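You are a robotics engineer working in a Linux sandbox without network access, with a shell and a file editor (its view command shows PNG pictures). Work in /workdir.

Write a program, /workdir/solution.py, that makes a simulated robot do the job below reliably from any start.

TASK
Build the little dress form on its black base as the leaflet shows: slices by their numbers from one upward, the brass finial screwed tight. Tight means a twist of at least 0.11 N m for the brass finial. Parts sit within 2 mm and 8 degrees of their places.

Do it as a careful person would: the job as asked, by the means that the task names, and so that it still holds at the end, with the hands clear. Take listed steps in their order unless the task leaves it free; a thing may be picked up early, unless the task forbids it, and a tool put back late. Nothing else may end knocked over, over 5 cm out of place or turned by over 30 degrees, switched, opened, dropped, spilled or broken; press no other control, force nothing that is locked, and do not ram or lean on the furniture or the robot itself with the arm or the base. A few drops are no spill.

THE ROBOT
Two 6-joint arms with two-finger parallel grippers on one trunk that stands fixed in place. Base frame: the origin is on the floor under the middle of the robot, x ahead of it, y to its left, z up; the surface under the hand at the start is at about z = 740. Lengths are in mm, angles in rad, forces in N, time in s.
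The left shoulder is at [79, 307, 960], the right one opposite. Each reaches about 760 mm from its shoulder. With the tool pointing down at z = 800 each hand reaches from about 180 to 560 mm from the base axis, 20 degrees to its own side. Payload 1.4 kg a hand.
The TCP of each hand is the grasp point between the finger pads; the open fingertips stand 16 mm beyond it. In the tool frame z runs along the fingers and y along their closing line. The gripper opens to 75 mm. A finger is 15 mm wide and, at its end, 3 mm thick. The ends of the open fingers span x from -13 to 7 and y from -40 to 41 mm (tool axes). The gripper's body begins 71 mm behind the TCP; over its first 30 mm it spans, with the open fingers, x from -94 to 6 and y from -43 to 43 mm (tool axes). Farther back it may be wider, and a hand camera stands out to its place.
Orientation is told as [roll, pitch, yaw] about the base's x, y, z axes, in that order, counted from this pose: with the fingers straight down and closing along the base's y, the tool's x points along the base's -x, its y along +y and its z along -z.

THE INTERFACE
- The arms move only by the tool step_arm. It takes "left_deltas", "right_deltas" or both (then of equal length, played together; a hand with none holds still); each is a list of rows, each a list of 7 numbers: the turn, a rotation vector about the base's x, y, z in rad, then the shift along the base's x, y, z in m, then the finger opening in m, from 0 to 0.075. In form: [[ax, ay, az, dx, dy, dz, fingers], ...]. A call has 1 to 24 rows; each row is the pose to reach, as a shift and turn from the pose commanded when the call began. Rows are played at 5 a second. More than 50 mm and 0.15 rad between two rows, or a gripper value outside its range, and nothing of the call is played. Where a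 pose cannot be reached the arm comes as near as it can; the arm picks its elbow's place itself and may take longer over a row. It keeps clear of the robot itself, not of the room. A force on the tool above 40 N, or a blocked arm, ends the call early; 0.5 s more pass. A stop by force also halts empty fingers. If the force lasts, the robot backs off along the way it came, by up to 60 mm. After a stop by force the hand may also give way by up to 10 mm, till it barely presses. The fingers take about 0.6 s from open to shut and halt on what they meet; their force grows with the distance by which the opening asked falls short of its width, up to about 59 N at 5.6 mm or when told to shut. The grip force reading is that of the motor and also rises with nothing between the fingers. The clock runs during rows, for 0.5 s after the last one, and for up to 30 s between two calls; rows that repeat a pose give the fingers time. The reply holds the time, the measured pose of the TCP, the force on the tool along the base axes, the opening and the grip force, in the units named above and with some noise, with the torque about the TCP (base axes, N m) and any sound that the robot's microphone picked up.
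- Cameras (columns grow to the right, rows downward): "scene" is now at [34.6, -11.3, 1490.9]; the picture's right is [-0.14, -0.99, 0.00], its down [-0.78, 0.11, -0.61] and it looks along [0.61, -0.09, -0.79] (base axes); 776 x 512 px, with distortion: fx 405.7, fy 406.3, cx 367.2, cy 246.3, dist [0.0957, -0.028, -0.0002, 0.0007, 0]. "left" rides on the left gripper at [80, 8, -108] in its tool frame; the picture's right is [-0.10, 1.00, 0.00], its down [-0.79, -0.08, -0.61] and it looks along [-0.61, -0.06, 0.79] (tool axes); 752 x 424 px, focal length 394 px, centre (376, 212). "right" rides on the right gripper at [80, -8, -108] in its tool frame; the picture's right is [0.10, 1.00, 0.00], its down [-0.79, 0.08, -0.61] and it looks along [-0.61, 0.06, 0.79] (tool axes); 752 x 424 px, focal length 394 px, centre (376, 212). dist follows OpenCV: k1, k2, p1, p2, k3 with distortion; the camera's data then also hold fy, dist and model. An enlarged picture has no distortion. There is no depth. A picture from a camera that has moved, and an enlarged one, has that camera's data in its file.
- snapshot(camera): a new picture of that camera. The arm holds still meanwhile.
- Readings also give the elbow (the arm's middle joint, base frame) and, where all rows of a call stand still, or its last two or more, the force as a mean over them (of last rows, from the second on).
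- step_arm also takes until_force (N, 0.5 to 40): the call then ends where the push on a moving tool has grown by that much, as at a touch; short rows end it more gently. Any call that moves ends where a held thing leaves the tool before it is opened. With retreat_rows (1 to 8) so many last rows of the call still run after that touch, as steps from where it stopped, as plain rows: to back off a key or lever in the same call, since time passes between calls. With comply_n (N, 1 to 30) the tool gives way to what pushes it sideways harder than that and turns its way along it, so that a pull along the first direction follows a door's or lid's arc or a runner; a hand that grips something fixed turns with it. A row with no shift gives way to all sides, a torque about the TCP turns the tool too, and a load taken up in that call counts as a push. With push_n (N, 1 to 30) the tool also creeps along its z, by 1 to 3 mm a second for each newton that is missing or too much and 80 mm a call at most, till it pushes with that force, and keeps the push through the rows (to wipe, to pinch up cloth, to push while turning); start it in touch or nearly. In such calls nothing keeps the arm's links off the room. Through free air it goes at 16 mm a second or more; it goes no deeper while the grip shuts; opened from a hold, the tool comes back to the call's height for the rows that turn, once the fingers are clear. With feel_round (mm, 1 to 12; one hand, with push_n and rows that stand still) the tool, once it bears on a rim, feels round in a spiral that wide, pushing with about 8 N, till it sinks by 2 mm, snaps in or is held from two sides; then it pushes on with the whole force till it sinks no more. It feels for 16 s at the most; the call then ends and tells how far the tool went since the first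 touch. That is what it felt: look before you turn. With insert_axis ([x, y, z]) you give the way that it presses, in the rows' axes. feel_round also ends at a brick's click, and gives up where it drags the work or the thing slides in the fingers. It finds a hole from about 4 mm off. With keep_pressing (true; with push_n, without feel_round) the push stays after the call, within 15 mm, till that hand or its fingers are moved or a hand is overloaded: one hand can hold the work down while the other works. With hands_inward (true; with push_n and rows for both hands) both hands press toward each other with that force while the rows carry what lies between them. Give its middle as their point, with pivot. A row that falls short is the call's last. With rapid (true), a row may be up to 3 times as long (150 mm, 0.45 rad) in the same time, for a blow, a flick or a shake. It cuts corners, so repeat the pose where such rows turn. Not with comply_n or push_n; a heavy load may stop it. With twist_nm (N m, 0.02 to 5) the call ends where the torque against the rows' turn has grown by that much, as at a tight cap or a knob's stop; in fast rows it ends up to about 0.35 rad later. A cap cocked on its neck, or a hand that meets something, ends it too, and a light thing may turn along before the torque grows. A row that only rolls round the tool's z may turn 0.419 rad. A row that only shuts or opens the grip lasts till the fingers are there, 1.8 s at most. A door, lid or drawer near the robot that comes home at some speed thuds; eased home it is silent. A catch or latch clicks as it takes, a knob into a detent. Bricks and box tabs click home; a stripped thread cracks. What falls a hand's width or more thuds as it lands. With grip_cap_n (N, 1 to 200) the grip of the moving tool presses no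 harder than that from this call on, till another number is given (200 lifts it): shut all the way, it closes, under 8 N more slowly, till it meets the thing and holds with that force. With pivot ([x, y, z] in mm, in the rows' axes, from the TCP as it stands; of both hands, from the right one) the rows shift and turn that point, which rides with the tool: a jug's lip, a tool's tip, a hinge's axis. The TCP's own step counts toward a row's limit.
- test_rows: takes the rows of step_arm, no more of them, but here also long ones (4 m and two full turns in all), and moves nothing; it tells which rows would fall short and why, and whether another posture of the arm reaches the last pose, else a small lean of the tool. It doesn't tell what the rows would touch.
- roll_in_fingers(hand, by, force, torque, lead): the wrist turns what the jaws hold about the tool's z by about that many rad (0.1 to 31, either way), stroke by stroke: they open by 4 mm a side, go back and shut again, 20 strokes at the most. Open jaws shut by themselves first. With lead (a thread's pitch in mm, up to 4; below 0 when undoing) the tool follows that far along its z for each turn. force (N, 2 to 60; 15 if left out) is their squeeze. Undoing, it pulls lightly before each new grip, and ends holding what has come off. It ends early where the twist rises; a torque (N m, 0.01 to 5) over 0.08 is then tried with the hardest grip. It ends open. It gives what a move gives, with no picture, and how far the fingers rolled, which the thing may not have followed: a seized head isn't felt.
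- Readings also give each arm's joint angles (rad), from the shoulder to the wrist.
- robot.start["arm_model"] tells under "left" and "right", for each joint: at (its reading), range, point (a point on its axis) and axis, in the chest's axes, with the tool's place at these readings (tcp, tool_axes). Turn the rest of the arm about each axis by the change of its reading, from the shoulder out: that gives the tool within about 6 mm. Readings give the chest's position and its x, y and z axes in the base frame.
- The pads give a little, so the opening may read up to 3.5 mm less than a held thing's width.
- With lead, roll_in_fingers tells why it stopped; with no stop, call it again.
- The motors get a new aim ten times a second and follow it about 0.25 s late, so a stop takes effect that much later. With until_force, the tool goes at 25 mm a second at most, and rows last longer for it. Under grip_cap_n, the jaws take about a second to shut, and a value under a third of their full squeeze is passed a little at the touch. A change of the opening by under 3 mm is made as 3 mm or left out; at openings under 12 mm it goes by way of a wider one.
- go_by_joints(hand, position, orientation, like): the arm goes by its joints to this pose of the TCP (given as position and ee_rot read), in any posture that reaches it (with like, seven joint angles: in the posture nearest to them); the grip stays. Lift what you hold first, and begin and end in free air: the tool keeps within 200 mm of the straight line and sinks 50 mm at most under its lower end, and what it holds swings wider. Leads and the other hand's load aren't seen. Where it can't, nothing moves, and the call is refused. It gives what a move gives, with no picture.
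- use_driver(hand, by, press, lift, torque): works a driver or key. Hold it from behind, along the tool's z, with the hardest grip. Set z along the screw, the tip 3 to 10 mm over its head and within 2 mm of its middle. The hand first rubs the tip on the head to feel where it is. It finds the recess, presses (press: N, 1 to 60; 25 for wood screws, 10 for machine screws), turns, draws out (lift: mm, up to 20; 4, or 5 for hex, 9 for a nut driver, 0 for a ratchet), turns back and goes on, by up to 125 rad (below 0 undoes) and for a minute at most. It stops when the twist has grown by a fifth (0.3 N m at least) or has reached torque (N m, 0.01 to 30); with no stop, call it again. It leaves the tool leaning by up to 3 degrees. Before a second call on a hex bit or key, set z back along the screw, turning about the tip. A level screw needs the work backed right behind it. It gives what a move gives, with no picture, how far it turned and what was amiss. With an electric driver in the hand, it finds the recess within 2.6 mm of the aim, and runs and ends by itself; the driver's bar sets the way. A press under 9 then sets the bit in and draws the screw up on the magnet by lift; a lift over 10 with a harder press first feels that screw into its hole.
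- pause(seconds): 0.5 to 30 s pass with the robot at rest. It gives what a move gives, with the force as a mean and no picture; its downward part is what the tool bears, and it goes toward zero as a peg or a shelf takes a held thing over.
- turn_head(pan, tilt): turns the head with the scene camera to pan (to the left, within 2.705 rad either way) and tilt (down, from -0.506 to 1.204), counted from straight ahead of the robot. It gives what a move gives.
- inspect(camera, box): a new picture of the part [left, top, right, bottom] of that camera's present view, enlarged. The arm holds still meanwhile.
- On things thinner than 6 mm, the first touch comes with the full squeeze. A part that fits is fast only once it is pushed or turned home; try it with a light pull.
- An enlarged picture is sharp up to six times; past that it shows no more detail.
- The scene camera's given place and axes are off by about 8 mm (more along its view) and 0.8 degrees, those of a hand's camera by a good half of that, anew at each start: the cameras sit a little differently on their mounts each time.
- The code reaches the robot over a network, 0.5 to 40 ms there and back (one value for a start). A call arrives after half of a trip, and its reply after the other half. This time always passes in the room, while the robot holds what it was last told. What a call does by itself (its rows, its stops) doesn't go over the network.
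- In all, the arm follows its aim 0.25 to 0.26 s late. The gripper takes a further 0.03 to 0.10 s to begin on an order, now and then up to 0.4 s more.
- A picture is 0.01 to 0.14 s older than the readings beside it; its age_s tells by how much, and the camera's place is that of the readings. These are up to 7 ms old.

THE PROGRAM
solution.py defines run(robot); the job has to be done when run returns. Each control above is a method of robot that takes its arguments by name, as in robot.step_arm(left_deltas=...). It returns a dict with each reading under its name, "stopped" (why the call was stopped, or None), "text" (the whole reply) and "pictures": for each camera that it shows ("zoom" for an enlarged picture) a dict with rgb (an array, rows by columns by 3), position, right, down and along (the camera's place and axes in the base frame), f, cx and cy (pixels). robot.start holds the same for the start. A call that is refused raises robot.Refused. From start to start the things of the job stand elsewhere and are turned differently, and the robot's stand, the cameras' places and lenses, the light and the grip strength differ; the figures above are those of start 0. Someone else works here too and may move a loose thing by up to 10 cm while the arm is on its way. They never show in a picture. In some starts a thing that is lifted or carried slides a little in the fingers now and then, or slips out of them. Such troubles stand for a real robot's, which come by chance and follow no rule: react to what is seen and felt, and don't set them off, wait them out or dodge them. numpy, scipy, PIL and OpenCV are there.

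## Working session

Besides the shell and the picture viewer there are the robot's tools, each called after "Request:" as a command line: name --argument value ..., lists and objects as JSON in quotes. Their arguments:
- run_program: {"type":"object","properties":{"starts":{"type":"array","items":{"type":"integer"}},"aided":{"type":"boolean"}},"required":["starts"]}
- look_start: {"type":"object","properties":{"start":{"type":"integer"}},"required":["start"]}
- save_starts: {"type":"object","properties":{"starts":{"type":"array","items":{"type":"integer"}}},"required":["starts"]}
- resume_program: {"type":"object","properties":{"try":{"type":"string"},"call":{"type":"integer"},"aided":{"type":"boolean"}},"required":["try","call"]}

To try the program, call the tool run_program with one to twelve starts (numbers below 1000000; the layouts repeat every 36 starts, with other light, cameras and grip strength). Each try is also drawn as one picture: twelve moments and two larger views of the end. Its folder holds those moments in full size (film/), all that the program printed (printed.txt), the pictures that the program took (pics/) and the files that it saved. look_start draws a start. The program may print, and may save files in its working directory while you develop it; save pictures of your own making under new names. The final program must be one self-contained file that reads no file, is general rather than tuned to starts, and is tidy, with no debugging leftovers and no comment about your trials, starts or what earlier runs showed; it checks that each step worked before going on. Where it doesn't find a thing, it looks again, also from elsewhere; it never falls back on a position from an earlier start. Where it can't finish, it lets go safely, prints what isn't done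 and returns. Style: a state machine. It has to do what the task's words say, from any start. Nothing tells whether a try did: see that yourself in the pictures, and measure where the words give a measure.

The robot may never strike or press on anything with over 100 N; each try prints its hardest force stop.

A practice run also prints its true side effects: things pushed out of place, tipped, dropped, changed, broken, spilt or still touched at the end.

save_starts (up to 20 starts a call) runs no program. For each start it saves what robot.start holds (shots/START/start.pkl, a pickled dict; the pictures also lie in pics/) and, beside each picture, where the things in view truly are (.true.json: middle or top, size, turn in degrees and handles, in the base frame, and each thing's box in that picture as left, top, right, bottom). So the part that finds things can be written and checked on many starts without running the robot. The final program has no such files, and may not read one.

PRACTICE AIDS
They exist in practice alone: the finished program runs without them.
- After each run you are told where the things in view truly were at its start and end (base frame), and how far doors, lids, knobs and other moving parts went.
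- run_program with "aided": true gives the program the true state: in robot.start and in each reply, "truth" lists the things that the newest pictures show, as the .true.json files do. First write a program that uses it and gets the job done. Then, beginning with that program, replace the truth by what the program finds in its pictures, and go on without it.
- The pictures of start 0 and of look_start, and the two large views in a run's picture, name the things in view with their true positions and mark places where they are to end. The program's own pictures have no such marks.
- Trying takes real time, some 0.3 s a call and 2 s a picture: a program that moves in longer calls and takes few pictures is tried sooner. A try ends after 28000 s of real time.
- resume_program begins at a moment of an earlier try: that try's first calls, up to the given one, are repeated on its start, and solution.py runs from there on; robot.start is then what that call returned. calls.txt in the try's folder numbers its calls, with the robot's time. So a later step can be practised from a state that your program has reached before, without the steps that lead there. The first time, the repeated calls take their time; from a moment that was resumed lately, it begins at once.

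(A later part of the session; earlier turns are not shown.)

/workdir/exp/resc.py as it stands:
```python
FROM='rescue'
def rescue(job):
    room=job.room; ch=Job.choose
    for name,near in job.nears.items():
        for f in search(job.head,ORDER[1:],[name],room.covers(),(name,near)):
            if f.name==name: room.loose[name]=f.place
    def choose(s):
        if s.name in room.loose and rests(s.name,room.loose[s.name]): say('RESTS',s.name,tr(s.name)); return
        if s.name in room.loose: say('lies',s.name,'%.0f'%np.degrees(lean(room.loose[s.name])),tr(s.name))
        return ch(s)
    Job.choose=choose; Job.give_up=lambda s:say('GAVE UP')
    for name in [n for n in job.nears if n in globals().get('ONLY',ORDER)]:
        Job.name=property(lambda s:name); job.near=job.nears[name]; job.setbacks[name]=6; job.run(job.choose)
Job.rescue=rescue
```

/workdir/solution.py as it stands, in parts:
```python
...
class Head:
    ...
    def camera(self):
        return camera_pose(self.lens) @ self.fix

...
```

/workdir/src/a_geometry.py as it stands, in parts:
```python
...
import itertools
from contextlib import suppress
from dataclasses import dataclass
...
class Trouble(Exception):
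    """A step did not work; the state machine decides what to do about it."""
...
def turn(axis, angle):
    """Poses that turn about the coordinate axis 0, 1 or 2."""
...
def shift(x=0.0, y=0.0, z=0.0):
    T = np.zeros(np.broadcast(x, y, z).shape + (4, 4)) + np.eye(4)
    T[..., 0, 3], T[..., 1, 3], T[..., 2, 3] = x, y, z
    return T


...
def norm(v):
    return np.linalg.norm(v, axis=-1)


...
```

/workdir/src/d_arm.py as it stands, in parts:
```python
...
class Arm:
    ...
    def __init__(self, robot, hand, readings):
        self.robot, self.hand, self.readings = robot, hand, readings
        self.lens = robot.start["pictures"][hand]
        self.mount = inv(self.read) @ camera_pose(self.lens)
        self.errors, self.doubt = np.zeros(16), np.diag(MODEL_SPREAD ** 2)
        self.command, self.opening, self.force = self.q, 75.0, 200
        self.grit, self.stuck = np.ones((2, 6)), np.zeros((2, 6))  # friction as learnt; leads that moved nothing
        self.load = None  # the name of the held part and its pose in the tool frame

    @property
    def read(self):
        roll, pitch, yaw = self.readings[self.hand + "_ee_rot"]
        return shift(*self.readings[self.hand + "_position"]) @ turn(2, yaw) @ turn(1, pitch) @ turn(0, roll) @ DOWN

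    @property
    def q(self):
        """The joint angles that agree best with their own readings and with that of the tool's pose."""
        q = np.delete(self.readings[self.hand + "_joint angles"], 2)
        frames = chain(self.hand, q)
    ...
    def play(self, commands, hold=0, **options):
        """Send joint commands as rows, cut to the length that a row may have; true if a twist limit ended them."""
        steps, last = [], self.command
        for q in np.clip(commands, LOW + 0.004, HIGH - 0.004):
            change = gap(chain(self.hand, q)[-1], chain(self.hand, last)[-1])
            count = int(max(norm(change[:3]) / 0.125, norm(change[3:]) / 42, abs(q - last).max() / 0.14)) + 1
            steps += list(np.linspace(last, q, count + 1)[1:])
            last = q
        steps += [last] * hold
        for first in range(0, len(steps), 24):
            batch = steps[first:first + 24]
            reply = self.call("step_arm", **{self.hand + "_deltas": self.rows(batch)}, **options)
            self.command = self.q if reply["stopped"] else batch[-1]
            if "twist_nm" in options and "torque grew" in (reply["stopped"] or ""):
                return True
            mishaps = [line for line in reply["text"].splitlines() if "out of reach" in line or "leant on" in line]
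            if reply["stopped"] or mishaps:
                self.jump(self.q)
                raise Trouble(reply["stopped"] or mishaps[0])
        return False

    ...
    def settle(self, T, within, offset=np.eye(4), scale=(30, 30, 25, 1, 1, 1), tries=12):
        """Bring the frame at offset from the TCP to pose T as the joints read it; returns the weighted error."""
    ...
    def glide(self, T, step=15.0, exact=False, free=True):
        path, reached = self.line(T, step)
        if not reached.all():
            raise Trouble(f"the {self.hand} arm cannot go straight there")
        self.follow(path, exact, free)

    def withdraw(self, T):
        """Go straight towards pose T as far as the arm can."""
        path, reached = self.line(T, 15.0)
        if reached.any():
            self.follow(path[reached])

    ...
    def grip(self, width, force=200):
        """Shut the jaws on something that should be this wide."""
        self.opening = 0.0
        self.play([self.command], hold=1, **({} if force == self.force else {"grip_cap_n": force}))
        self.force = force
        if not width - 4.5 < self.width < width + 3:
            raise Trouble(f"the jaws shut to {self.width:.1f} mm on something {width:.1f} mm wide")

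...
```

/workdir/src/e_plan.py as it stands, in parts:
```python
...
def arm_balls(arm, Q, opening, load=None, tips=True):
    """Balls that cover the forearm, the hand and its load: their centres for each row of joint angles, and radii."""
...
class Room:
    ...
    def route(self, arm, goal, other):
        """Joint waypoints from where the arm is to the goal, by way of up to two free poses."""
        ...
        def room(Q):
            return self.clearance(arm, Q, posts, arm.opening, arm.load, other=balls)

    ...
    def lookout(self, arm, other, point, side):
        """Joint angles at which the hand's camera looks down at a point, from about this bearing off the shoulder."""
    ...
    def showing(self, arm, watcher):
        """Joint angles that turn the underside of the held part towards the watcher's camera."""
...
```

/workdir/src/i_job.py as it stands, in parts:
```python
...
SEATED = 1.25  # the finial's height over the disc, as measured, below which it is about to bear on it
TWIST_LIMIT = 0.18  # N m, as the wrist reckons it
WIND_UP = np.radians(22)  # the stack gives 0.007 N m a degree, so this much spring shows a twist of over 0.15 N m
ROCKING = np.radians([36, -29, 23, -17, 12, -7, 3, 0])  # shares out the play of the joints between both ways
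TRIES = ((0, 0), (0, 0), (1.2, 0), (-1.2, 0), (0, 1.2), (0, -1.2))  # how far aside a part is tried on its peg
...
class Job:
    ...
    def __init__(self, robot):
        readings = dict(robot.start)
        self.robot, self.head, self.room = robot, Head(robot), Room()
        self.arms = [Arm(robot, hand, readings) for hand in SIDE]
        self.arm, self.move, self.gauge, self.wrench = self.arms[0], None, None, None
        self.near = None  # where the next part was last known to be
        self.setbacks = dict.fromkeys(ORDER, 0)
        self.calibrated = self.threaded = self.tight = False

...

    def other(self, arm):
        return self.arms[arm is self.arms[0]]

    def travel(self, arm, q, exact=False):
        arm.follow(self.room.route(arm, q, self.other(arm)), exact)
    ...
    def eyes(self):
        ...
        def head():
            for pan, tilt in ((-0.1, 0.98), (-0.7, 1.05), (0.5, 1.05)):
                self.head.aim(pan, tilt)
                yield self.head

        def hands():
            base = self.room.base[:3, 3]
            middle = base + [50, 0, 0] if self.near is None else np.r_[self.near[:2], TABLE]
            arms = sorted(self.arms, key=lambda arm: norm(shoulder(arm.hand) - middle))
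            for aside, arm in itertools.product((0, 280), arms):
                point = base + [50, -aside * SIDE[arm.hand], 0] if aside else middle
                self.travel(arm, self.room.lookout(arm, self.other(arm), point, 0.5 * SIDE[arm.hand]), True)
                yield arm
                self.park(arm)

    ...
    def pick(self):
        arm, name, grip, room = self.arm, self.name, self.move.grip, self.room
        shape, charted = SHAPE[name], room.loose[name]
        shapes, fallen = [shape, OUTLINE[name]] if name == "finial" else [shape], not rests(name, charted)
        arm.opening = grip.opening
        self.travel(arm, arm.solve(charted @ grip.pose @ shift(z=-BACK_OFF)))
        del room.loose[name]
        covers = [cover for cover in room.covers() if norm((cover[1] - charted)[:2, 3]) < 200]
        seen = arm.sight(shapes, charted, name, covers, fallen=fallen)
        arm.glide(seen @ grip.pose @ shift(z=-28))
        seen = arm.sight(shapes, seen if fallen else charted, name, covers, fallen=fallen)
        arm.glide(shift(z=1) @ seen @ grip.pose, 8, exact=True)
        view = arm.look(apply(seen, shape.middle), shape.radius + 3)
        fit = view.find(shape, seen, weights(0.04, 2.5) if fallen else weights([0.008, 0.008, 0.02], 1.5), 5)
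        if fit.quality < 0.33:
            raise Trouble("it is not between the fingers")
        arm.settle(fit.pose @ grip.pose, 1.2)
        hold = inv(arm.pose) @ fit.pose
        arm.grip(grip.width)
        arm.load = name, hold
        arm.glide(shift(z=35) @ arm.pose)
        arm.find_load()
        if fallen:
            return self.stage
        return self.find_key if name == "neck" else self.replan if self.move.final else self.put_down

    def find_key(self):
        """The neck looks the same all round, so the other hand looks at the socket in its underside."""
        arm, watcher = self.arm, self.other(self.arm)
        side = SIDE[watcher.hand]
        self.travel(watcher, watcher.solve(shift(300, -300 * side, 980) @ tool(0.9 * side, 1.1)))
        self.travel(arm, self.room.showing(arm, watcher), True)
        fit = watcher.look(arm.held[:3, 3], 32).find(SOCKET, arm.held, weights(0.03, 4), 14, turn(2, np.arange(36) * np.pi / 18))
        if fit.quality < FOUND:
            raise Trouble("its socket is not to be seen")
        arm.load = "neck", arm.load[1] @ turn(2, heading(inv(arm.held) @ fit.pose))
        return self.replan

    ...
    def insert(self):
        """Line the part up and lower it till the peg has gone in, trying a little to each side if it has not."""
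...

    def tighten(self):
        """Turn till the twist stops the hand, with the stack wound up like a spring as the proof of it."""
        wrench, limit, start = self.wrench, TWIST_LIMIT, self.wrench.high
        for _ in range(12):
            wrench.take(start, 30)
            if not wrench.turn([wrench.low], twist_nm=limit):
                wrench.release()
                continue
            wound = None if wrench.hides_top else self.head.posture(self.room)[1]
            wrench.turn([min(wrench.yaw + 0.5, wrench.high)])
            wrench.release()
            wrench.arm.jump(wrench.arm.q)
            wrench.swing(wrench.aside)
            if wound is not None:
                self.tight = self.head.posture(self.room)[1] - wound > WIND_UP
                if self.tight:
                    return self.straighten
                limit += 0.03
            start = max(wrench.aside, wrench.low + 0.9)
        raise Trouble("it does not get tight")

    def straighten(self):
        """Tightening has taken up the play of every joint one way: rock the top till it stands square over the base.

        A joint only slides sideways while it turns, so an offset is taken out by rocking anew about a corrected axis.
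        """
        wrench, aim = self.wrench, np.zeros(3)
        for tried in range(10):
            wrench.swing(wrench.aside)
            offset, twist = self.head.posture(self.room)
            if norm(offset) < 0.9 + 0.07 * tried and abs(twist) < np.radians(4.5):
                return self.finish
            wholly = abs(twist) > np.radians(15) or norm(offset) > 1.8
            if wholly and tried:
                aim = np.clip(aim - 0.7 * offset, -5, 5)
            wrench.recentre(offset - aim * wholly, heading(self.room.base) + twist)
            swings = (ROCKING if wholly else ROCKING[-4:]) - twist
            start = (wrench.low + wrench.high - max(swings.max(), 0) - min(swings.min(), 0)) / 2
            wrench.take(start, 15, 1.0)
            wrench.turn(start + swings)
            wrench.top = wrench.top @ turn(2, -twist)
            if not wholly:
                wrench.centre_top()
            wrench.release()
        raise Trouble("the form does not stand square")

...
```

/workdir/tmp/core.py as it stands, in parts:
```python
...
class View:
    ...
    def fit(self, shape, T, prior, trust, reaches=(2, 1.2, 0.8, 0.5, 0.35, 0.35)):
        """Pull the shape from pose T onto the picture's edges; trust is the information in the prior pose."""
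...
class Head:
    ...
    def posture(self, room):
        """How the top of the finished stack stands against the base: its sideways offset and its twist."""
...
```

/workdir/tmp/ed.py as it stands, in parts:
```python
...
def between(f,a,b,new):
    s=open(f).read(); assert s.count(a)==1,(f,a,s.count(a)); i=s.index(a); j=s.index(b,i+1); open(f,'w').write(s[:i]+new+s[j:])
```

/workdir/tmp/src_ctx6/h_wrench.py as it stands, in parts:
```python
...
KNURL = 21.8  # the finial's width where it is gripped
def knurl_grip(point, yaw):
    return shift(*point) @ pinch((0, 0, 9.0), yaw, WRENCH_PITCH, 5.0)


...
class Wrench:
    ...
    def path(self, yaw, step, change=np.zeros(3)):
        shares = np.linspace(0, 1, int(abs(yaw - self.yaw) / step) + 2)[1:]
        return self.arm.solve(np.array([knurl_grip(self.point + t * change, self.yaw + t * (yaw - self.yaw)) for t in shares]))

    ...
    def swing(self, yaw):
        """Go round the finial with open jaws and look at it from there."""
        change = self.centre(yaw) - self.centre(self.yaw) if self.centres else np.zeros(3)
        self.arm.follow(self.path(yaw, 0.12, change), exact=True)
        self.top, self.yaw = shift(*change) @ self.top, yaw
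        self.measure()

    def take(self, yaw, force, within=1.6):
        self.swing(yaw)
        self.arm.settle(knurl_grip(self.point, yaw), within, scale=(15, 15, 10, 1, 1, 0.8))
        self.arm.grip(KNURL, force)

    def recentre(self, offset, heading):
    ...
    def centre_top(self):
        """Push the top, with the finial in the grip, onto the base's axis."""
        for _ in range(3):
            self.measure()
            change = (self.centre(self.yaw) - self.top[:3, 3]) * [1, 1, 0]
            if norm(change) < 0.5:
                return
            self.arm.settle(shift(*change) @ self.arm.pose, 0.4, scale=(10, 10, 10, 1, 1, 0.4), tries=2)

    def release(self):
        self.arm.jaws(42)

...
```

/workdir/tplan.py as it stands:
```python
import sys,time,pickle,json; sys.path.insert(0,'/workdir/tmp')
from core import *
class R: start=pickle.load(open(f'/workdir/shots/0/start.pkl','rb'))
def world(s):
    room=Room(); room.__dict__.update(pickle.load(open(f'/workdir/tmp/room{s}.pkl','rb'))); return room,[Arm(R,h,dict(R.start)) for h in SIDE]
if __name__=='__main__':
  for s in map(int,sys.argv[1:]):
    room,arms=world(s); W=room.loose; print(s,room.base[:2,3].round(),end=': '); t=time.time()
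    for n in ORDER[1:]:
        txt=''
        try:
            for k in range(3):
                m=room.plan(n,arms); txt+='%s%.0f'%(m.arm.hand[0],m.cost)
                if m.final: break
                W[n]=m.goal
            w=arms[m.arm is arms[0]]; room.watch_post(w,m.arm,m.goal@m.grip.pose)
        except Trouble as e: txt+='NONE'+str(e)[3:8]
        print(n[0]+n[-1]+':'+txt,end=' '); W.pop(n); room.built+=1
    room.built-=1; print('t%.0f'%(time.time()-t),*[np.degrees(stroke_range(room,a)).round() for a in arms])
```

```bash
cd /workdir; cp -r src tmp/src_ctx7; python3 - <<'E'
import sys,re; sys.path.insert(0,'tmp'); from ed import *
A='src/d_arm.py'; J='src/i_job.py'; W='src/h_wrench.py'
sub(A,"""        self.load = None  # the name of the held part and its pose in the tool frame
""","""        self.load = None  # the name of the held part and its pose in the tool frame
        self.twin = None  # the other arm
""")
sub(A,"""            self.command = self.q if reply["stopped"] else batch[-1]
""","""            self.command = batch[-1]
            if reply["stopped"]:  # a stop sets the commands of both arms to where they are
                self.command, self.twin.command = self.q, self.twin.q
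""")
s=open(J).read()
s=s.replace("""    def other(self, arm):
        return self.arms[arm is self.arms[0]]

""","")
s=re.sub(r"self\.other\(((?:self\.)?arm)\)",r"\1.twin",s)
open(J,'w').write(s)
sub(J,"""        self.arm, self.move, self.gauge""","""        self.arms[1].twin, self.arms[0].twin = self.arms
        self.arm, self.move, self.gauge""")
sub(J,"""        arm.settle(fit.pose @ grip.pose, 1.2)
""","""        if arm.settle(fit.pose @ grip.pose, 1.2) > 3.5:
            raise Trouble("the fingers do not get to it")
""")
sub(W,"""        self.swing(yaw)
        self.arm.settle(knurl_grip(self.point, yaw), within, scale=(15, 15, 10, 1, 1, 0.8))
        self.arm.grip(KNURL, force)
""","""        for _ in range(3):
            self.swing(yaw)
            if self.arm.settle(knurl_grip(self.point, yaw), within, scale=(15, 15, 10, 1, 1, 0.8), tries=8) < 3.2:
                return self.arm.grip(KNURL, force)
        raise Trouble("the fingers do not get to it")
""")
between(J,"TWIST_LIMIT = 0.18","ROCKING =","""TWIST_LIMIT = 0.2  # N m, as the wrist reckons it
WOUND_UP = np.radians(57)  # the joints' play is 38 degrees, and each degree more takes 0.0075 N m: over 0.14 N m
""")
between(J,"    def tighten(self):","    def straighten(self):",'''    def tighten(self):
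        """Turn till the twist stops the hand. The head checks that the stack is then wound up like a spring; where the
        hand hides the stack from it, four stops at rising twists are the proof.
        """
        wrench, stops, stopped = self.wrench, 0, False
        for _ in range(11):
            wrench.take(wrench.low + 1.0 if stopped and stops % 2 else wrench.high, 30)
            stopped = wrench.turn([wrench.low], twist_nm=TWIST_LIMIT + 0.015 * stops)
            if stopped:
                stops += 1
                self.tight = stops >= 4
                with suppress(Trouble):
                    self.tight = self.head.posture(self.room)[1] < -WOUND_UP
                wrench.turn([min(wrench.yaw + 0.5, wrench.high)])
            wrench.release()
            if self.tight:
                return self.straighten
        raise Trouble("it does not get tight")

''')
sub(J,"""            wrench.swing(wrench.aside)
            offset, twist = self.head.posture(self.room)
            if norm(offset) < 0.9 + 0.07 * tried and abs(twist) < np.radians(4.5):
                return self.finish
            wholly = abs(twist) > np.radians(15) or norm(offset) > 1.8
""","""            wrench.swing(wrench.aside)
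            with wrench.out_of_sight():
                offset, twist = self.head.posture(self.room)
            if norm(offset) < 0.9 + 0.07 * tried and abs(twist) < np.radians(4.5):
                return self.finish
            if tried and twist < -np.radians(10):  # the stack has not followed the finial back, which has undone it
                self.tight = False
                return self.tighten
            wholly = abs(twist) > np.radians(4.5) or norm(offset) > 1.8
""")
between(W,"""    @property
    def hides_top""","""    @property
    def aside""","")
sub(W,"""    def take(self""",'''    @contextmanager
    def out_of_sight(self):
        """Draw the open fingers off the finial for the while."""
        self.arm.withdraw(knurl_grip(self.point, self.yaw) @ shift(z=-42))
        yield
        self.arm.glide(knurl_grip(self.point, self.yaw) @ shift(z=-10))

    def take(self''')
sub('src/a_geometry.py',"import suppress","import contextmanager, suppress")
E
grep -n "other" src/*.py | cut -c1-170; cat src/e_plan.py
```

```text
src/b_shapes.py:111:        start, end, one, other = (np.concatenate([edge[i].reshape(-1, 3) for edge in edges]) for i in range(4))
src/b_shapes.py:117:        self.one, self.other = one[edge], other[edge]
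src/b_shapes.py:118:        self.sharp = ((one * other).sum(1) < (-1 if knurled else 0.85))[edge] | (edge >= len(start) - sum(len(m[0]) for m in marks))
src/b_shapes.py:127:        a, b = (ray * self.one).sum(1), (ray * self.other).sum(1)
src/c_view.py:48:    def tint(self, one, other):
src/c_view.py:51:        return np.log(rgb[..., one] / rgb[..., other])
src/d_arm.py:40:        self.twin = None  # the other arm
src/e_plan.py:157:    def clearance(arm, Q, posts, opening, load=None, tips=True, other=None):
src/e_plan.py:167:        if other is not None:
src/e_plan.py:168:            nearest = np.minimum(nearest, (norm(centres[:, :, None] - other[0].reshape(-1, 3))
src/e_plan.py:169:                                           - np.tile(other[1], len(other[0])) - 25).min(-1))
src/e_plan.py:172:    def route(self, arm, goal, other):
src/e_plan.py:174:        posts, start, balls = self.posts(), arm.q, arm_balls(other, other.q, other.opening, other.load)
src/e_plan.py:177:            return self.clearance(arm, Q, posts, arm.opening, arm.load, other=balls)
src/e_plan.py:245:        room = self.clearance(watcher, Q, self.posts(), watcher.opening, other=balls)
src/e_plan.py:254:    def lookout(self, arm, other, point, side):
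src/e_plan.py:263:        room = self.clearance(arm, Q, self.posts(), arm.opening, other=arm_balls(other, other.q, other.opening))
src/e_plan.py:278:                              other=arm_balls(watcher, watcher.q, watcher.opening))
src/i_job.py:62:        if self.room.clearance(idle, idle.q, np.zeros((1, 4)), idle.opening, other=balls)[0] < 40:
src/i_job.py:172:        """The neck looks the same all round, so the other hand looks at the socket in its underside."""
src/i_job.py:212:        """Bring the part over the stack and the other hand's camera to its side."""
# ---------------------------------------------------------------- grips, obstacles and ways

PITCHES = np.radians([14, 21, 28, 34, 40, 46, 50, 53, 56])
BACK_OFF = 80.0  # how far the hand stands back along its fingers before and after a grip
TRUNK = np.array([[-300.0, -470.0, 760.0], [165.0, 470.0, 900.0]])
TIPS = np.array([[-6.4, 0, 16], [6, 0, 16]])  # the corners of the fingers' ends
FINGER_BALLS = np.array([[0, 1, 11, 7], [-2, 3, -2, 10], [-16, 3, -8, 9], [-6, 7, -22, 15], [-30, 5, -24, 13],
                         [-8, 13, -48, 19], [-42, 12, -48, 20], [-74, 12, -56, 20]], float)
HAND_BALLS = np.array([[-16, -24, -84, 27], [-16, 24, -84, 27], [-72, -24, -84, 27], [-72, 24, -84, 27],
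                       [-44, 0, -118, 38], [-44, 0, -166, 48], [22, 0, -108, 14], [52, 0, -112, 12]], float)
WRIST_BALLS = np.array([[48, 0, 0, 40], [72, 0, 0, 40]], float)
FOREARM_BALLS = np.array([[245, 0, 60, 52], [185, 0, 60, 45], [125, 0, 60, 45], [65, 0, 55, 50], [0, 0, 0, 58]], float)
GIRTH = {"foot": (7.0, 54.0), "stem": (8.5, 35.0), "hem": (7.0, 58.0), "neck": (9.5, 30.0), "disc": (4.2, 32.0),
         "finial": (9.5, 21.8), "shoulder": (5.0, 38.0)}  # how high a part is taken across its body, and how wide it is


@dataclass
class Grip:
    pose: np.ndarray  # of the TCP in the part's frame
    width: float
    opening: float
    cost: float


@dataclass
class Move:
    cost: float
    arm: Arm
    grip: Grip
    goal: np.ndarray  # where the part is to be let go
    final: bool  # whether that is its seat


NO_MOVE = Move(np.inf, None, None, None, False)


def pinch(point, yaw, pitch, depth):
    """The tool pose whose fingertips cover a point and reach depth below it."""
    T = tool(yaw, pitch)
    ahead = min(depth * (1 / np.tan(pitch) - np.tan(pitch)) / 2, 5.0)
    corner = np.array(point) - [ahead * np.cos(yaw), ahead * np.sin(yaw), depth]
    return shift(*corner - apply(T, [6, 0, 16])) @ T


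def grips(name):
    """Keyed parts are taken by the peg, face to face or slanted face to far corner; round ones by their wall."""
    spare = 11.0 if name == "stem" else 18.0
    if name == "finial":
        holds = [(-0.5, yaw, 21.8, pitch) for yaw in (0, np.pi) for pitch in (-0.42, -0.22, 0.0, 0.22, 0.45, 0.7)]
        holds += [(4.15, yaw, 26.3, pitch) for yaw in (-np.pi / 2, np.pi / 2) for pitch in np.linspace(0.1, 0.8, 6)]
        return [Grip(inv(LYING) @ shift(x, 0, 10.9) @ tool(yaw, pitch) @ shift(z=-10.5), width, width + spare,
                     2 * (pitch + 0.25) ** 2) for x, yaw, width, pitch in holds]
    if name in ("neck", "disc"):
        height, depth, width = (10.0, 6.0, 30.0) if name == "neck" else (5.0, 4.0, 32.0)
        holds = [((0, 0, height), yaw, depth, width, 0.0) for yaw in np.radians(np.arange(0, 360, 15))]
    else:
        height, slant = HEIGHT[name] + 5.0, np.radians(20.5)
        holds = [((0, 0, height), yaw, 3.8, 12.0, 0.6) for yaw in (0, np.pi)]
        holds += [((-1.4 * side, 2.2, height), yaw - side * slant, 3.8, 21.5, 0.0)
                  for side in (-1, 1) for yaw in (-np.pi / 2, np.pi / 2)]
    return [Grip(pinch(point, yaw, pitch, depth), width, width + spare, cost + 10 * (pitch - 0.66) ** 2)
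            for point, yaw, depth, width, cost in holds for pitch in PITCHES]


def body_grips(name, T):
    """The grips across its body that take a fallen part at T from above; the jaws slope half as much as the part."""
    shape, found = SHAPE[name], []
    height, width = GIRTH.get(name, (7.0, np.ptp(shape.points[:, 1]) - 1))
    rolls, offsets = (np.arange(24) * np.pi / 12, [0]) if name in TURNED else ((0, np.pi), (-14, 0, 14))
    for roll, x, angle in itertools.product(rolls, offsets, np.radians(np.arange(0, 360, 6))):
        at = T @ shift(x, shape.middle[1], height) @ turn(2, roll) @ turn(1, angle)
        if at[2, 2] < -0.45 and abs(at[2, 1]) < 0.6:
            cost, opening = 0.8 + 3 * abs(at[2, 1]) + abs(x) / 30, min(width + 16, 75)
            at = nudge(at, np.r_[np.cross(UP, at[:3, 1]) * at[2, 1] / 2, 0, 0, 0]) @ shift(z=-11)
            if apply(at, TIPS)[:, 2].min() - abs(at[2, 1]) * (opening / 2 + 3) > TABLE + 1.5:
                found.append(Grip(inv(T) @ at, width, opening, cost))
    return found


def held_take(arm):
    """The grip that an arm has already, as a take: (arm, grips, their costs)."""
    return arm, [Grip(inv(arm.load[1]), arm.width, arm.width + 14, 0.0)], np.zeros(1)


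def part_balls(name, T):
    """Balls of (x, y, z, radius) that cover a part."""
    shape = SHAPE[name]
    half = np.ptp(shape.points, axis=0) / 2
    radius = max(half[1], half[2]) + 2
    reach = max(half[0] - half[1], 0)
    return np.array([[*apply(T, shape.middle + [x, 0, 0]), radius] for x in ({-reach, 0, reach})])


def hand_balls(hand, opening, tips):
    """Balls that cover the fingers, with or without their tips, the gripper and its camera."""
    jaws = [(FINGER_BALLS[0 if tips else 3:] + [0, opening / 2, 0, 0]) * [1, side, 1, 1] for side in (1, -1)]
    return np.concatenate(jaws + [HAND_BALLS, [[84, -8 * SIDE[hand], -113, 20]]])


def arm_balls(arm, Q, opening, load=None, tips=True):
    """Balls that cover the forearm, the hand and its load: their centres for each row of joint angles, and radii."""
    frames = arm.frames(np.atleast_2d(Q))
    groups = [(hand_balls(arm.hand, opening, tips), frames[6]), (WRIST_BALLS, frames[4]), (FOREARM_BALLS, frames[2])]
    groups += [(part_balls(*load), frames[6])] if load else []
    centres = [balls[:, :3] @ frame[:, :3, :3].swapaxes(1, 2) + frame[:, None, :3, 3] for balls, frame in groups]
    return np.concatenate(centres, 1), np.concatenate([balls[:, 3] for balls, _ in groups])


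def strain(arm, poses):
    """A rough cost of tool poses that bring an arm near the ends of its joints' ranges."""
    return 4 * np.maximum(0.5 - slack(joints(arm.hand, poses)), 0)


def in_camera(arm, Q, point):
    """A point in the frame of the hand's camera, for each row of joint angles."""
    cameras = arm.model(Q) @ arm.mount
    return ((point - cameras[:, :3, 3])[:, None] @ cameras[:, :3, :3])[:, 0]


def part_posts(name, T):
    """Upright cylinders of (x, y, radius, top) that cover a part."""
    shape = SHAPE[name]
    top = apply(T, shape.points)[:, 2].max()
    if lean(T) > 0.1:
        return [[*apply(T, shape.middle)[:2], shape.radius, top]]
    half = np.ptp(shape.points, axis=0) / 2
    reach = max(half[0] - half[1], 0)
    posts = [[*apply(T, shape.middle + [x, 0, 0])[:2], half[1] + 1, T[2, 3] + HEIGHT[name]] for x in {-reach, 0, reach}]
    return posts + [[T[0, 3], T[1, 3], 4.0 if name == "neck" else 13.0, top]]


class Room:
    """What stands where, and the room that this leaves to the arms."""

    def __init__(self):
        self.base = None
        self.loose = {}  # poses of the parts that lie on the table
        self.built = 0  # how many parts of ORDER stand, the base among them
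        self.fixtures = np.zeros((0, 4))
        self.spots = np.zeros((0, 2))  # places on the table top that are far enough from its edges
        self.failed = []  # the grips that came to nothing, as (part, hand, grip)

    def seat(self, name):
        return self.base @ shift(z=SEAT[name])

    def things(self, without=()):
        stacked = [(name, self.seat(name)) for name in ORDER[:self.built]]
        return [(name, T) for name, T in stacked + list(self.loose.items()) if name not in without]

    def covers(self, without=()):
        return [(SHAPE[name], T) for name, T in self.things(without)]

    def posts(self, without=()):
        return np.concatenate([self.fixtures] + [part_posts(name, T) for name, T in self.things(without)])

    @staticmethod
    def clearance(arm, Q, posts, opening, load=None, tips=True, other=None):
        """The least distance from the arm and its load to anything, for each row of joint angles."""
        centres, radii = arm_balls(arm, Q, opening, load, tips)
        aside = np.hypot(centres[..., :1] - posts[:, 0], centres[..., 1:2] - posts[:, 1]) - posts[:, 2]
        above = centres[..., 2:] - posts[:, 3]
        things = np.hypot(np.maximum(aside, 0), np.maximum(above, 0)).min(-1)
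        own = apply(inv(arm.stand(arm.errors)), centres)
        trunk = norm(np.maximum(np.maximum(TRUNK[0] - own, own - TRUNK[1]), 0))
        column = np.hypot(norm(own[..., :2] - shoulder(arm.hand)[:2]), np.maximum(own[..., 2] - 980, 0)) - 90
        nearest = np.minimum(np.minimum(things, centres[..., 2] - TABLE), np.minimum(trunk, column))
        if other is not None:
            nearest = np.minimum(nearest, (norm(centres[:, :, None] - other[0].reshape(-1, 3))
                                           - np.tile(other[1], len(other[0])) - 25).min(-1))
        return np.nan_to_num((nearest - radii).min(-1), nan=-99.0)

    def route(self, arm, goal, other):
        """Joint waypoints from where the arm is to the goal, by way of up to two free poses."""
        posts, start, balls = self.posts(), arm.q, arm_balls(other, other.q, other.opening, other.load)

        def room(Q):
            return self.clearance(arm, Q, posts, arm.opening, arm.load, other=balls)

        def leg(a, b):
            return np.linspace(a, b, int((abs(b - a) * [1.5, 1.5, 1.2, 1, 1, 1]).max() / 0.05) + 2)

        def clear(a, b):
            Q = leg(a, b)
            away = np.minimum(norm(Q - start), norm(Q - goal))
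            return (room(Q) > np.minimum(ends + 60 * away, wanted)).all()

        ends = min(room([start, goal]).min() - 2, 20)
        random = np.random.default_rng(0)
        pool = np.concatenate([(start + (goal - start) * random.random((600, 1)) + random.normal(0, spread, (600, 6)))
                               for spread in (0.15, 0.3, 0.5)])
        pool = pool[slack(pool) > 0.08]
        pool = pool[(arm.model(pool)[:, 2, 2] < 0.1) & (room(pool) > 30)]
        pool = pool[np.argsort(norm(pool - start) + norm(pool - goal))]
        for wanted in (28, 14):
            stops = [] if clear(start, goal) else None
            firsts, lasts = [], []
            for q in pool[:0 if stops == [] else 400]:
                first, last = clear(start, q), clear(q, goal)
                if first and last:
                    stops = [q]
                    break
                firsts += [q] * int(first)
                lasts += [q] * int(last)
            if stops is None:
                stops = next(([a, b] for a in firsts[:15] for b in lasts[:15] if clear(a, b)), None)
            if stops is not None:
                corners = [start] + stops + [goal]
                return np.concatenate([leg(a, b)[::-2][::-1] for a, b in zip(corners, corners[1:])])
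        raise Trouble(f"no free way for the {arm.hand} arm")

    def grip_costs(self, arm, T, options, posts, back=BACK_OFF, rise=35.0):
        """For each grip, how awkward it is to take or leave a part at T; infinite where it cannot be done."""
        at = T @ np.array([grip.pose for grip in options])
        Q = arm.solve(np.stack([at, at @ shift(z=-back / 2), at @ shift(z=-back), shift(z=rise) @ at], 1))
        spare = np.minimum(slack(Q).min(1), slack(Q[:, 0]) - 0.02)
        costs = np.full(len(options), np.inf)
        for i in np.nonzero(spare > 0.06)[0]:
            room = self.clearance(arm, Q[i], posts, options[i].opening, tips=False).min()
            if room > 0:
                costs[i] = options[i].cost + 4 * max(0.3 - spare[i], 0) + max(22 - room, 0) / 12 + max(6 - room, 0)
        return costs

    def seat_costs(self, arm, name, options):
        """For each grip, how awkward it is to seat the part, and the seat turned as suits that grip best."""
        posts, seat = self.posts([name]), self.seat(name)
        seats = seat @ turn(2, np.radians(np.arange(0, 360, 15) if name in ROUND else [0]))
        costs = np.array([self.grip_costs(arm, T, options, posts, 40, 42) for T in seats])
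        if name == "finial":  # its first turn is made in the same grip
            costs = np.max([np.roll(costs, k, 0) for k in range(5)], 0)
        return costs.min(0), seats[costs.argmin(0)]

    def watch_post(self, watcher, arm, T):
        """Joint angles at which the idle arm sees a seat across the line of sight of the tool that works at T."""
        grid = np.meshgrid([240, 300, 360, 420], [120, 200, 280, 360, 440], [-0.5, -0.25, 0, 0.25, 0.5])
        x, y, askew = (axis.ravel() for axis in grid)
        spots = np.c_[x, -SIDE[watcher.hand] * y, np.full(len(x), max(T[2, 3] + 10, 890))]
        ray = T[:3, 3] - [0, 0, 25] - spots
        Q = watcher.solve(shift(*spots.T) @ tool(np.arctan2(ray[:, 1], ray[:, 0]) + askew,
                                                1.1 + np.arctan2(ray[:, 2], norm(ray[:, :2]))))
        Q = np.concatenate([Q, [watcher.q]])
        ray = T[:3, 3] - [0, 0, 25] - (watcher.model(Q) @ watcher.mount)[:, :3, 3]
        local = unit(in_camera(watcher, Q, T[:3, 3] - [0, 0, 25]))
        framed = (abs(local[:, 0]) < 0.56) & (local[:, 1] < -0.05) & (local[:, 1] > -0.33) & (local[:, 2] > 0)
        balls = arm_balls(arm, arm.solve(np.array([T, T @ shift(z=-40), shift(z=40) @ T])), 40)
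        room = self.clearance(watcher, Q, self.posts(), watcher.opening, other=balls)
        across = abs(np.sin(np.arctan2(ray[:, 1], ray[:, 0]) - heading(T @ DOWN)))
        costs = (4 * (1 - across) + abs(norm(ray) - 400) / 200 + np.maximum(70 - room, 0) / 30 + abs(local[:, 0])
                 + 3 * abs(ray[:, 2]) / norm(ray) + 0.8 * (norm(Q - watcher.q) > 0))
        costs = np.where(framed & (slack(Q) > 0.1) & (room > 15), costs, np.inf)
        if not np.isfinite(costs).any():
            raise Trouble("no place from which to watch the seat")
        return Q[costs.argmin()]

    def lookout(self, arm, other, point, side):
        """Joint angles at which the hand's camera looks down at a point, from about this bearing off the shoulder."""
        away, bearing, height, askew = (axis.ravel() for axis in np.meshgrid(
            [120, 200, 280, 360, 440], np.arange(-1.2, 1.3, 0.15), [930, 980, 1040, 1100], [-0.3, 0, 0.3]))
        towards = point - shoulder(arm.hand)
        yaw = np.arctan2(towards[1], towards[0]) + bearing
        pitch = np.maximum(np.arctan2(away + 60, height + 110 - point[2]) - 0.45, 0)
        Q = arm.solve(shift(point[0] - away * np.cos(yaw), point[1] - away * np.sin(yaw), height) @ tool(yaw + askew, pitch))
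        local = in_camera(arm, Q, point)
        room = self.clearance(arm, Q, self.posts(), arm.opening, other=arm_balls(other, other.q, other.opening))
        slope = local[:, :2] / local[:, 2:]
        costs = abs(bearing - side) + norm(local) / 200 + 2 * norm(slope - [0, -0.2])
        return Q[np.where((slack(Q) > 0.2) & (room > 70), costs, np.inf).argmin()]

    def showing(self, arm, watcher):
        """Joint angles that turn the underside of the held part towards the watcher's camera."""
        camera = watcher.pose @ watcher.mount
        Q = np.random.default_rng(0).uniform([-0.5, -0.5, 0.8, -1.3, 0.4, -1.8], [1.3, 1.0, 2.4, 1.3, 2.7, 1.8], (60000, 6))
        part = inv(camera) @ chain(arm.hand, Q)[-1] @ arm.load[1]
        ray = unit(part[:, :3, 3])
        costs = (6 * (1 - (ray * part[:, :3, 2]).sum(1)) + abs(norm(part[:, :3, 3]) - 300) / 200 + norm(Q - arm.q) / 2)
        index = np.nonzero((abs(ray[:, 0]) < 0.55) & (ray[:, 1] < -0.05) & (ray[:, 1] > -0.35) & (ray[:, 2] > 0))[0]
        index = index[np.argsort(costs[index])[:200]]
        room = self.clearance(arm, Q[index], self.posts(), arm.opening, arm.load,
                              other=arm_balls(watcher, watcher.q, watcher.opening))
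        return Q[index[(room > 45).argmax()]]

    def places(self, name, T, origin):
        """Free places for a part that lies as at T, turned all round, and how cramped or far from origin each is."""
        posts, yaws = self.posts([name]), np.radians(np.arange(0, 360, 15))
        room = (norm(self.spots[:, None] - posts[:, :2]) - posts[:, 2]).min(1) - SHAPE[name].radius
        spots, room = self.spots[room > 10], room[room > 10]
        costs = np.maximum(50 - room, 0) / 40 + norm(spots - origin[:2]) / 600
        return (shift(spots[:, :1], spots[:, 1:]) @ turn(2, yaws) @ T).reshape(-1, 4, 4), np.repeat(costs, len(yaws))

    def takes(self, name, arms, options):
        """For each arm: the arm, the grips and what it costs to take the part from where it lies in each of them."""
        def failures(arm, grip):
            return sum(failed[:2] == (name, arm.hand) and norm(gap(failed[2].pose, grip.pose)[:3]) < 0.13
                       for failed in self.failed)

        return [(arm, options, self.grip_costs(arm, self.loose[name], options, self.posts([name]))
                 + [0.4 * failures(arm, grip) for grip in options]) for arm in arms]

    def direct_move(self, name, takes):
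        """The best of the takes that carries the part straight to its seat."""
        moves = []
        for arm, options, taking in takes:
            seating, seats = self.seat_costs(arm, name, options)
            i = (taking + seating).argmin()
            moves.append(Move(taking[i] + seating[i], arm, options[i], seats[i], True))
        return min(moves, key=lambda move: move.cost)

    def staging_move(self, name, takes, arms, origin):
        """The best of the takes that puts the part down where a second grip can carry it to its seat."""
        posts, (places, extra) = self.posts([name]), self.places(name, resting(name), origin)

        def shortlist(choices):
            picked = {}
            ranked = sorted((cost, a, i) for a, choice in enumerate(choices) for i, cost in enumerate(choice[2]))
            for cost, a, i in ranked:
                if np.isfinite(cost) and len(picked) < 8:
                    picked.setdefault((a, i // 3), (cost, choices[a][0], choices[a][1][i]))
            return list(picked.values())

        def guess(choices):
            return np.min([cost + strain(arm, places @ grip.pose) for cost, arm, grip in choices], 0)

        firsts = shortlist(takes)
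        seconds = shortlist([(arm, grips(name), self.seat_costs(arm, name, grips(name))[0]) for arm in arms])
        best = NO_MOVE
        if not (firsts and seconds and len(places)):
            return best
        guesses = extra + guess(firsts) + guess(seconds)
        for tried, k in enumerate(np.argsort(guesses)[:600]):
            if best.arm and (tried > 60 or guesses[k] > best.cost):
                break
            first = [cost + self.grip_costs(arm, places[k], [grip], posts)[0] for cost, arm, grip in firsts]
            second = min(cost + self.grip_costs(arm, places[k], [grip], posts)[0] for cost, arm, grip in seconds)
            if min(first) + second + extra[k] < best.cost:
                best = Move(min(first) + second + extra[k], *firsts[np.argmin(first)][1:], places[k], False)
        return best

    def righting_move(self, name, takes, origin):
        """The best of the takes that lets a fallen part go as near to its resting pose as the hand can turn it."""
        posts, choices, best = self.posts([name]), [], NO_MOVE
        for arm, options, costs in takes:
            for i in np.nonzero(np.isfinite(costs))[0]:
                balls = hand_balls(arm.hand, options[i].opening, False)
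                for pitch in np.radians(np.arange(-72, 73, 3)):
                    T = grounded(name, tool(0, pitch) @ inv(options[i].pose))
                    at, askew = T @ options[i].pose, abs(lean(T) - lean(resting(name)))
                    room = min((apply(at, balls[:, :3])[:, 2] - balls[:, 3]).min(), apply(at, TIPS)[:, 2].min() + 3)
                    if room > TABLE + 3:
                        choices.append((costs[i] + 4 * askew ** 2 + askew, arm, options[i], T))
        for cost, arm, grip, T in sorted(choices, key=lambda choice: choice[0])[:60]:
            places, extra = self.places(name, T, origin)
            for k in np.argsort(extra + strain(arm, places @ grip.pose))[:12]:
                total = cost + extra[k] + self.grip_costs(arm, places[k], [grip], posts)[0]
                if total < best.cost:
                    best = Move(total, arm, grip, places[k], False)
        return best

    def plan(self, name, arms, holder=None, stage=False):
        """How to move a part that lies about, or that the holder has in its hand; with stage, only to the table."""
        T = holder.held if holder else self.loose[name]
        fallen, move = not holder and not rests(name, T), NO_MOVE
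        options = grips(name) + (body_grips(name, T) if fallen else [])
        takes = [held_take(holder)] if holder else self.takes(name, arms, options)
        if not (fallen or stage):
            move = self.direct_move(name, takes)
        if not fallen and move.cost > (5 if holder else 3):
            staging = self.staging_move(name, takes, arms, T[:3, 3])
            move = staging if staging.cost + 1 < move.cost else move
        if not np.isfinite(move.cost):
            move = self.righting_move(name, takes, T[:3, 3])
        if not np.isfinite(move.cost):
            raise Trouble("there is no way to move it")
        return move
```

```bash
cd /workdir; python3 - <<'E'
import sys,re; sys.path.insert(0,'tmp'); from ed import *
A='src/d_arm.py'; J='src/i_job.py'; W='src/h_wrench.py'; P='src/e_plan.py'
sub(J,"""                self.tight = False
                return self.tighten
""","""                self.tight = False
                raise Trouble("it has come loose")
""")
sub(J,"self.room.route(arm, q, arm.twin)","self.room.route(arm, q)")
sub(J,"self.room.lookout(arm, arm.twin, point","self.room.lookout(arm, point")
sub(J,"self.room.lookout(arm, arm.twin, self","self.room.lookout(arm, self")
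sub(P,"def route(self, arm, goal, other):","def route(self, arm, goal):")
sub(P,"arm.q, arm_balls(other, other.q, other.opening, other.load)","arm.q, twin_balls(arm)")
sub(P,"def lookout(self, arm, other, point, side):","def lookout(self, arm, point, side):")
sub(P,"other=arm_balls(other, other.q, other.opening))","other=twin_balls(arm))")
sub(P,"def showing(self, arm, watcher):","def showing(self, arm):")
sub(P,"towards the watcher's camera.","towards the other hand's camera.")
sub(P,"camera = watcher.pose @ watcher.mount","camera = arm.twin.pose @ arm.twin.mount")
sub(P,"""arm.opening, arm.load,
                              other=arm_balls(watcher, watcher.q, watcher.opening))""","arm.opening, arm.load, other=twin_balls(arm))")
sub(J,"self.room.showing(arm, watcher)","self.room.showing(arm)")
sub(P,"def strain(arm","""def twin_balls(arm):
    return arm_balls(arm.twin, arm.twin.q, arm.twin.opening, arm.twin.load)


def strain(arm""")
E
grep -n "hides_top\|WIND_UP\|\.other(" src/*.py devtail.py exp/resc.py tplan.py; python3 build.py && python3 -c "import ast;ast.parse(open('solution.py').read())"
```

```text
(no output)
```

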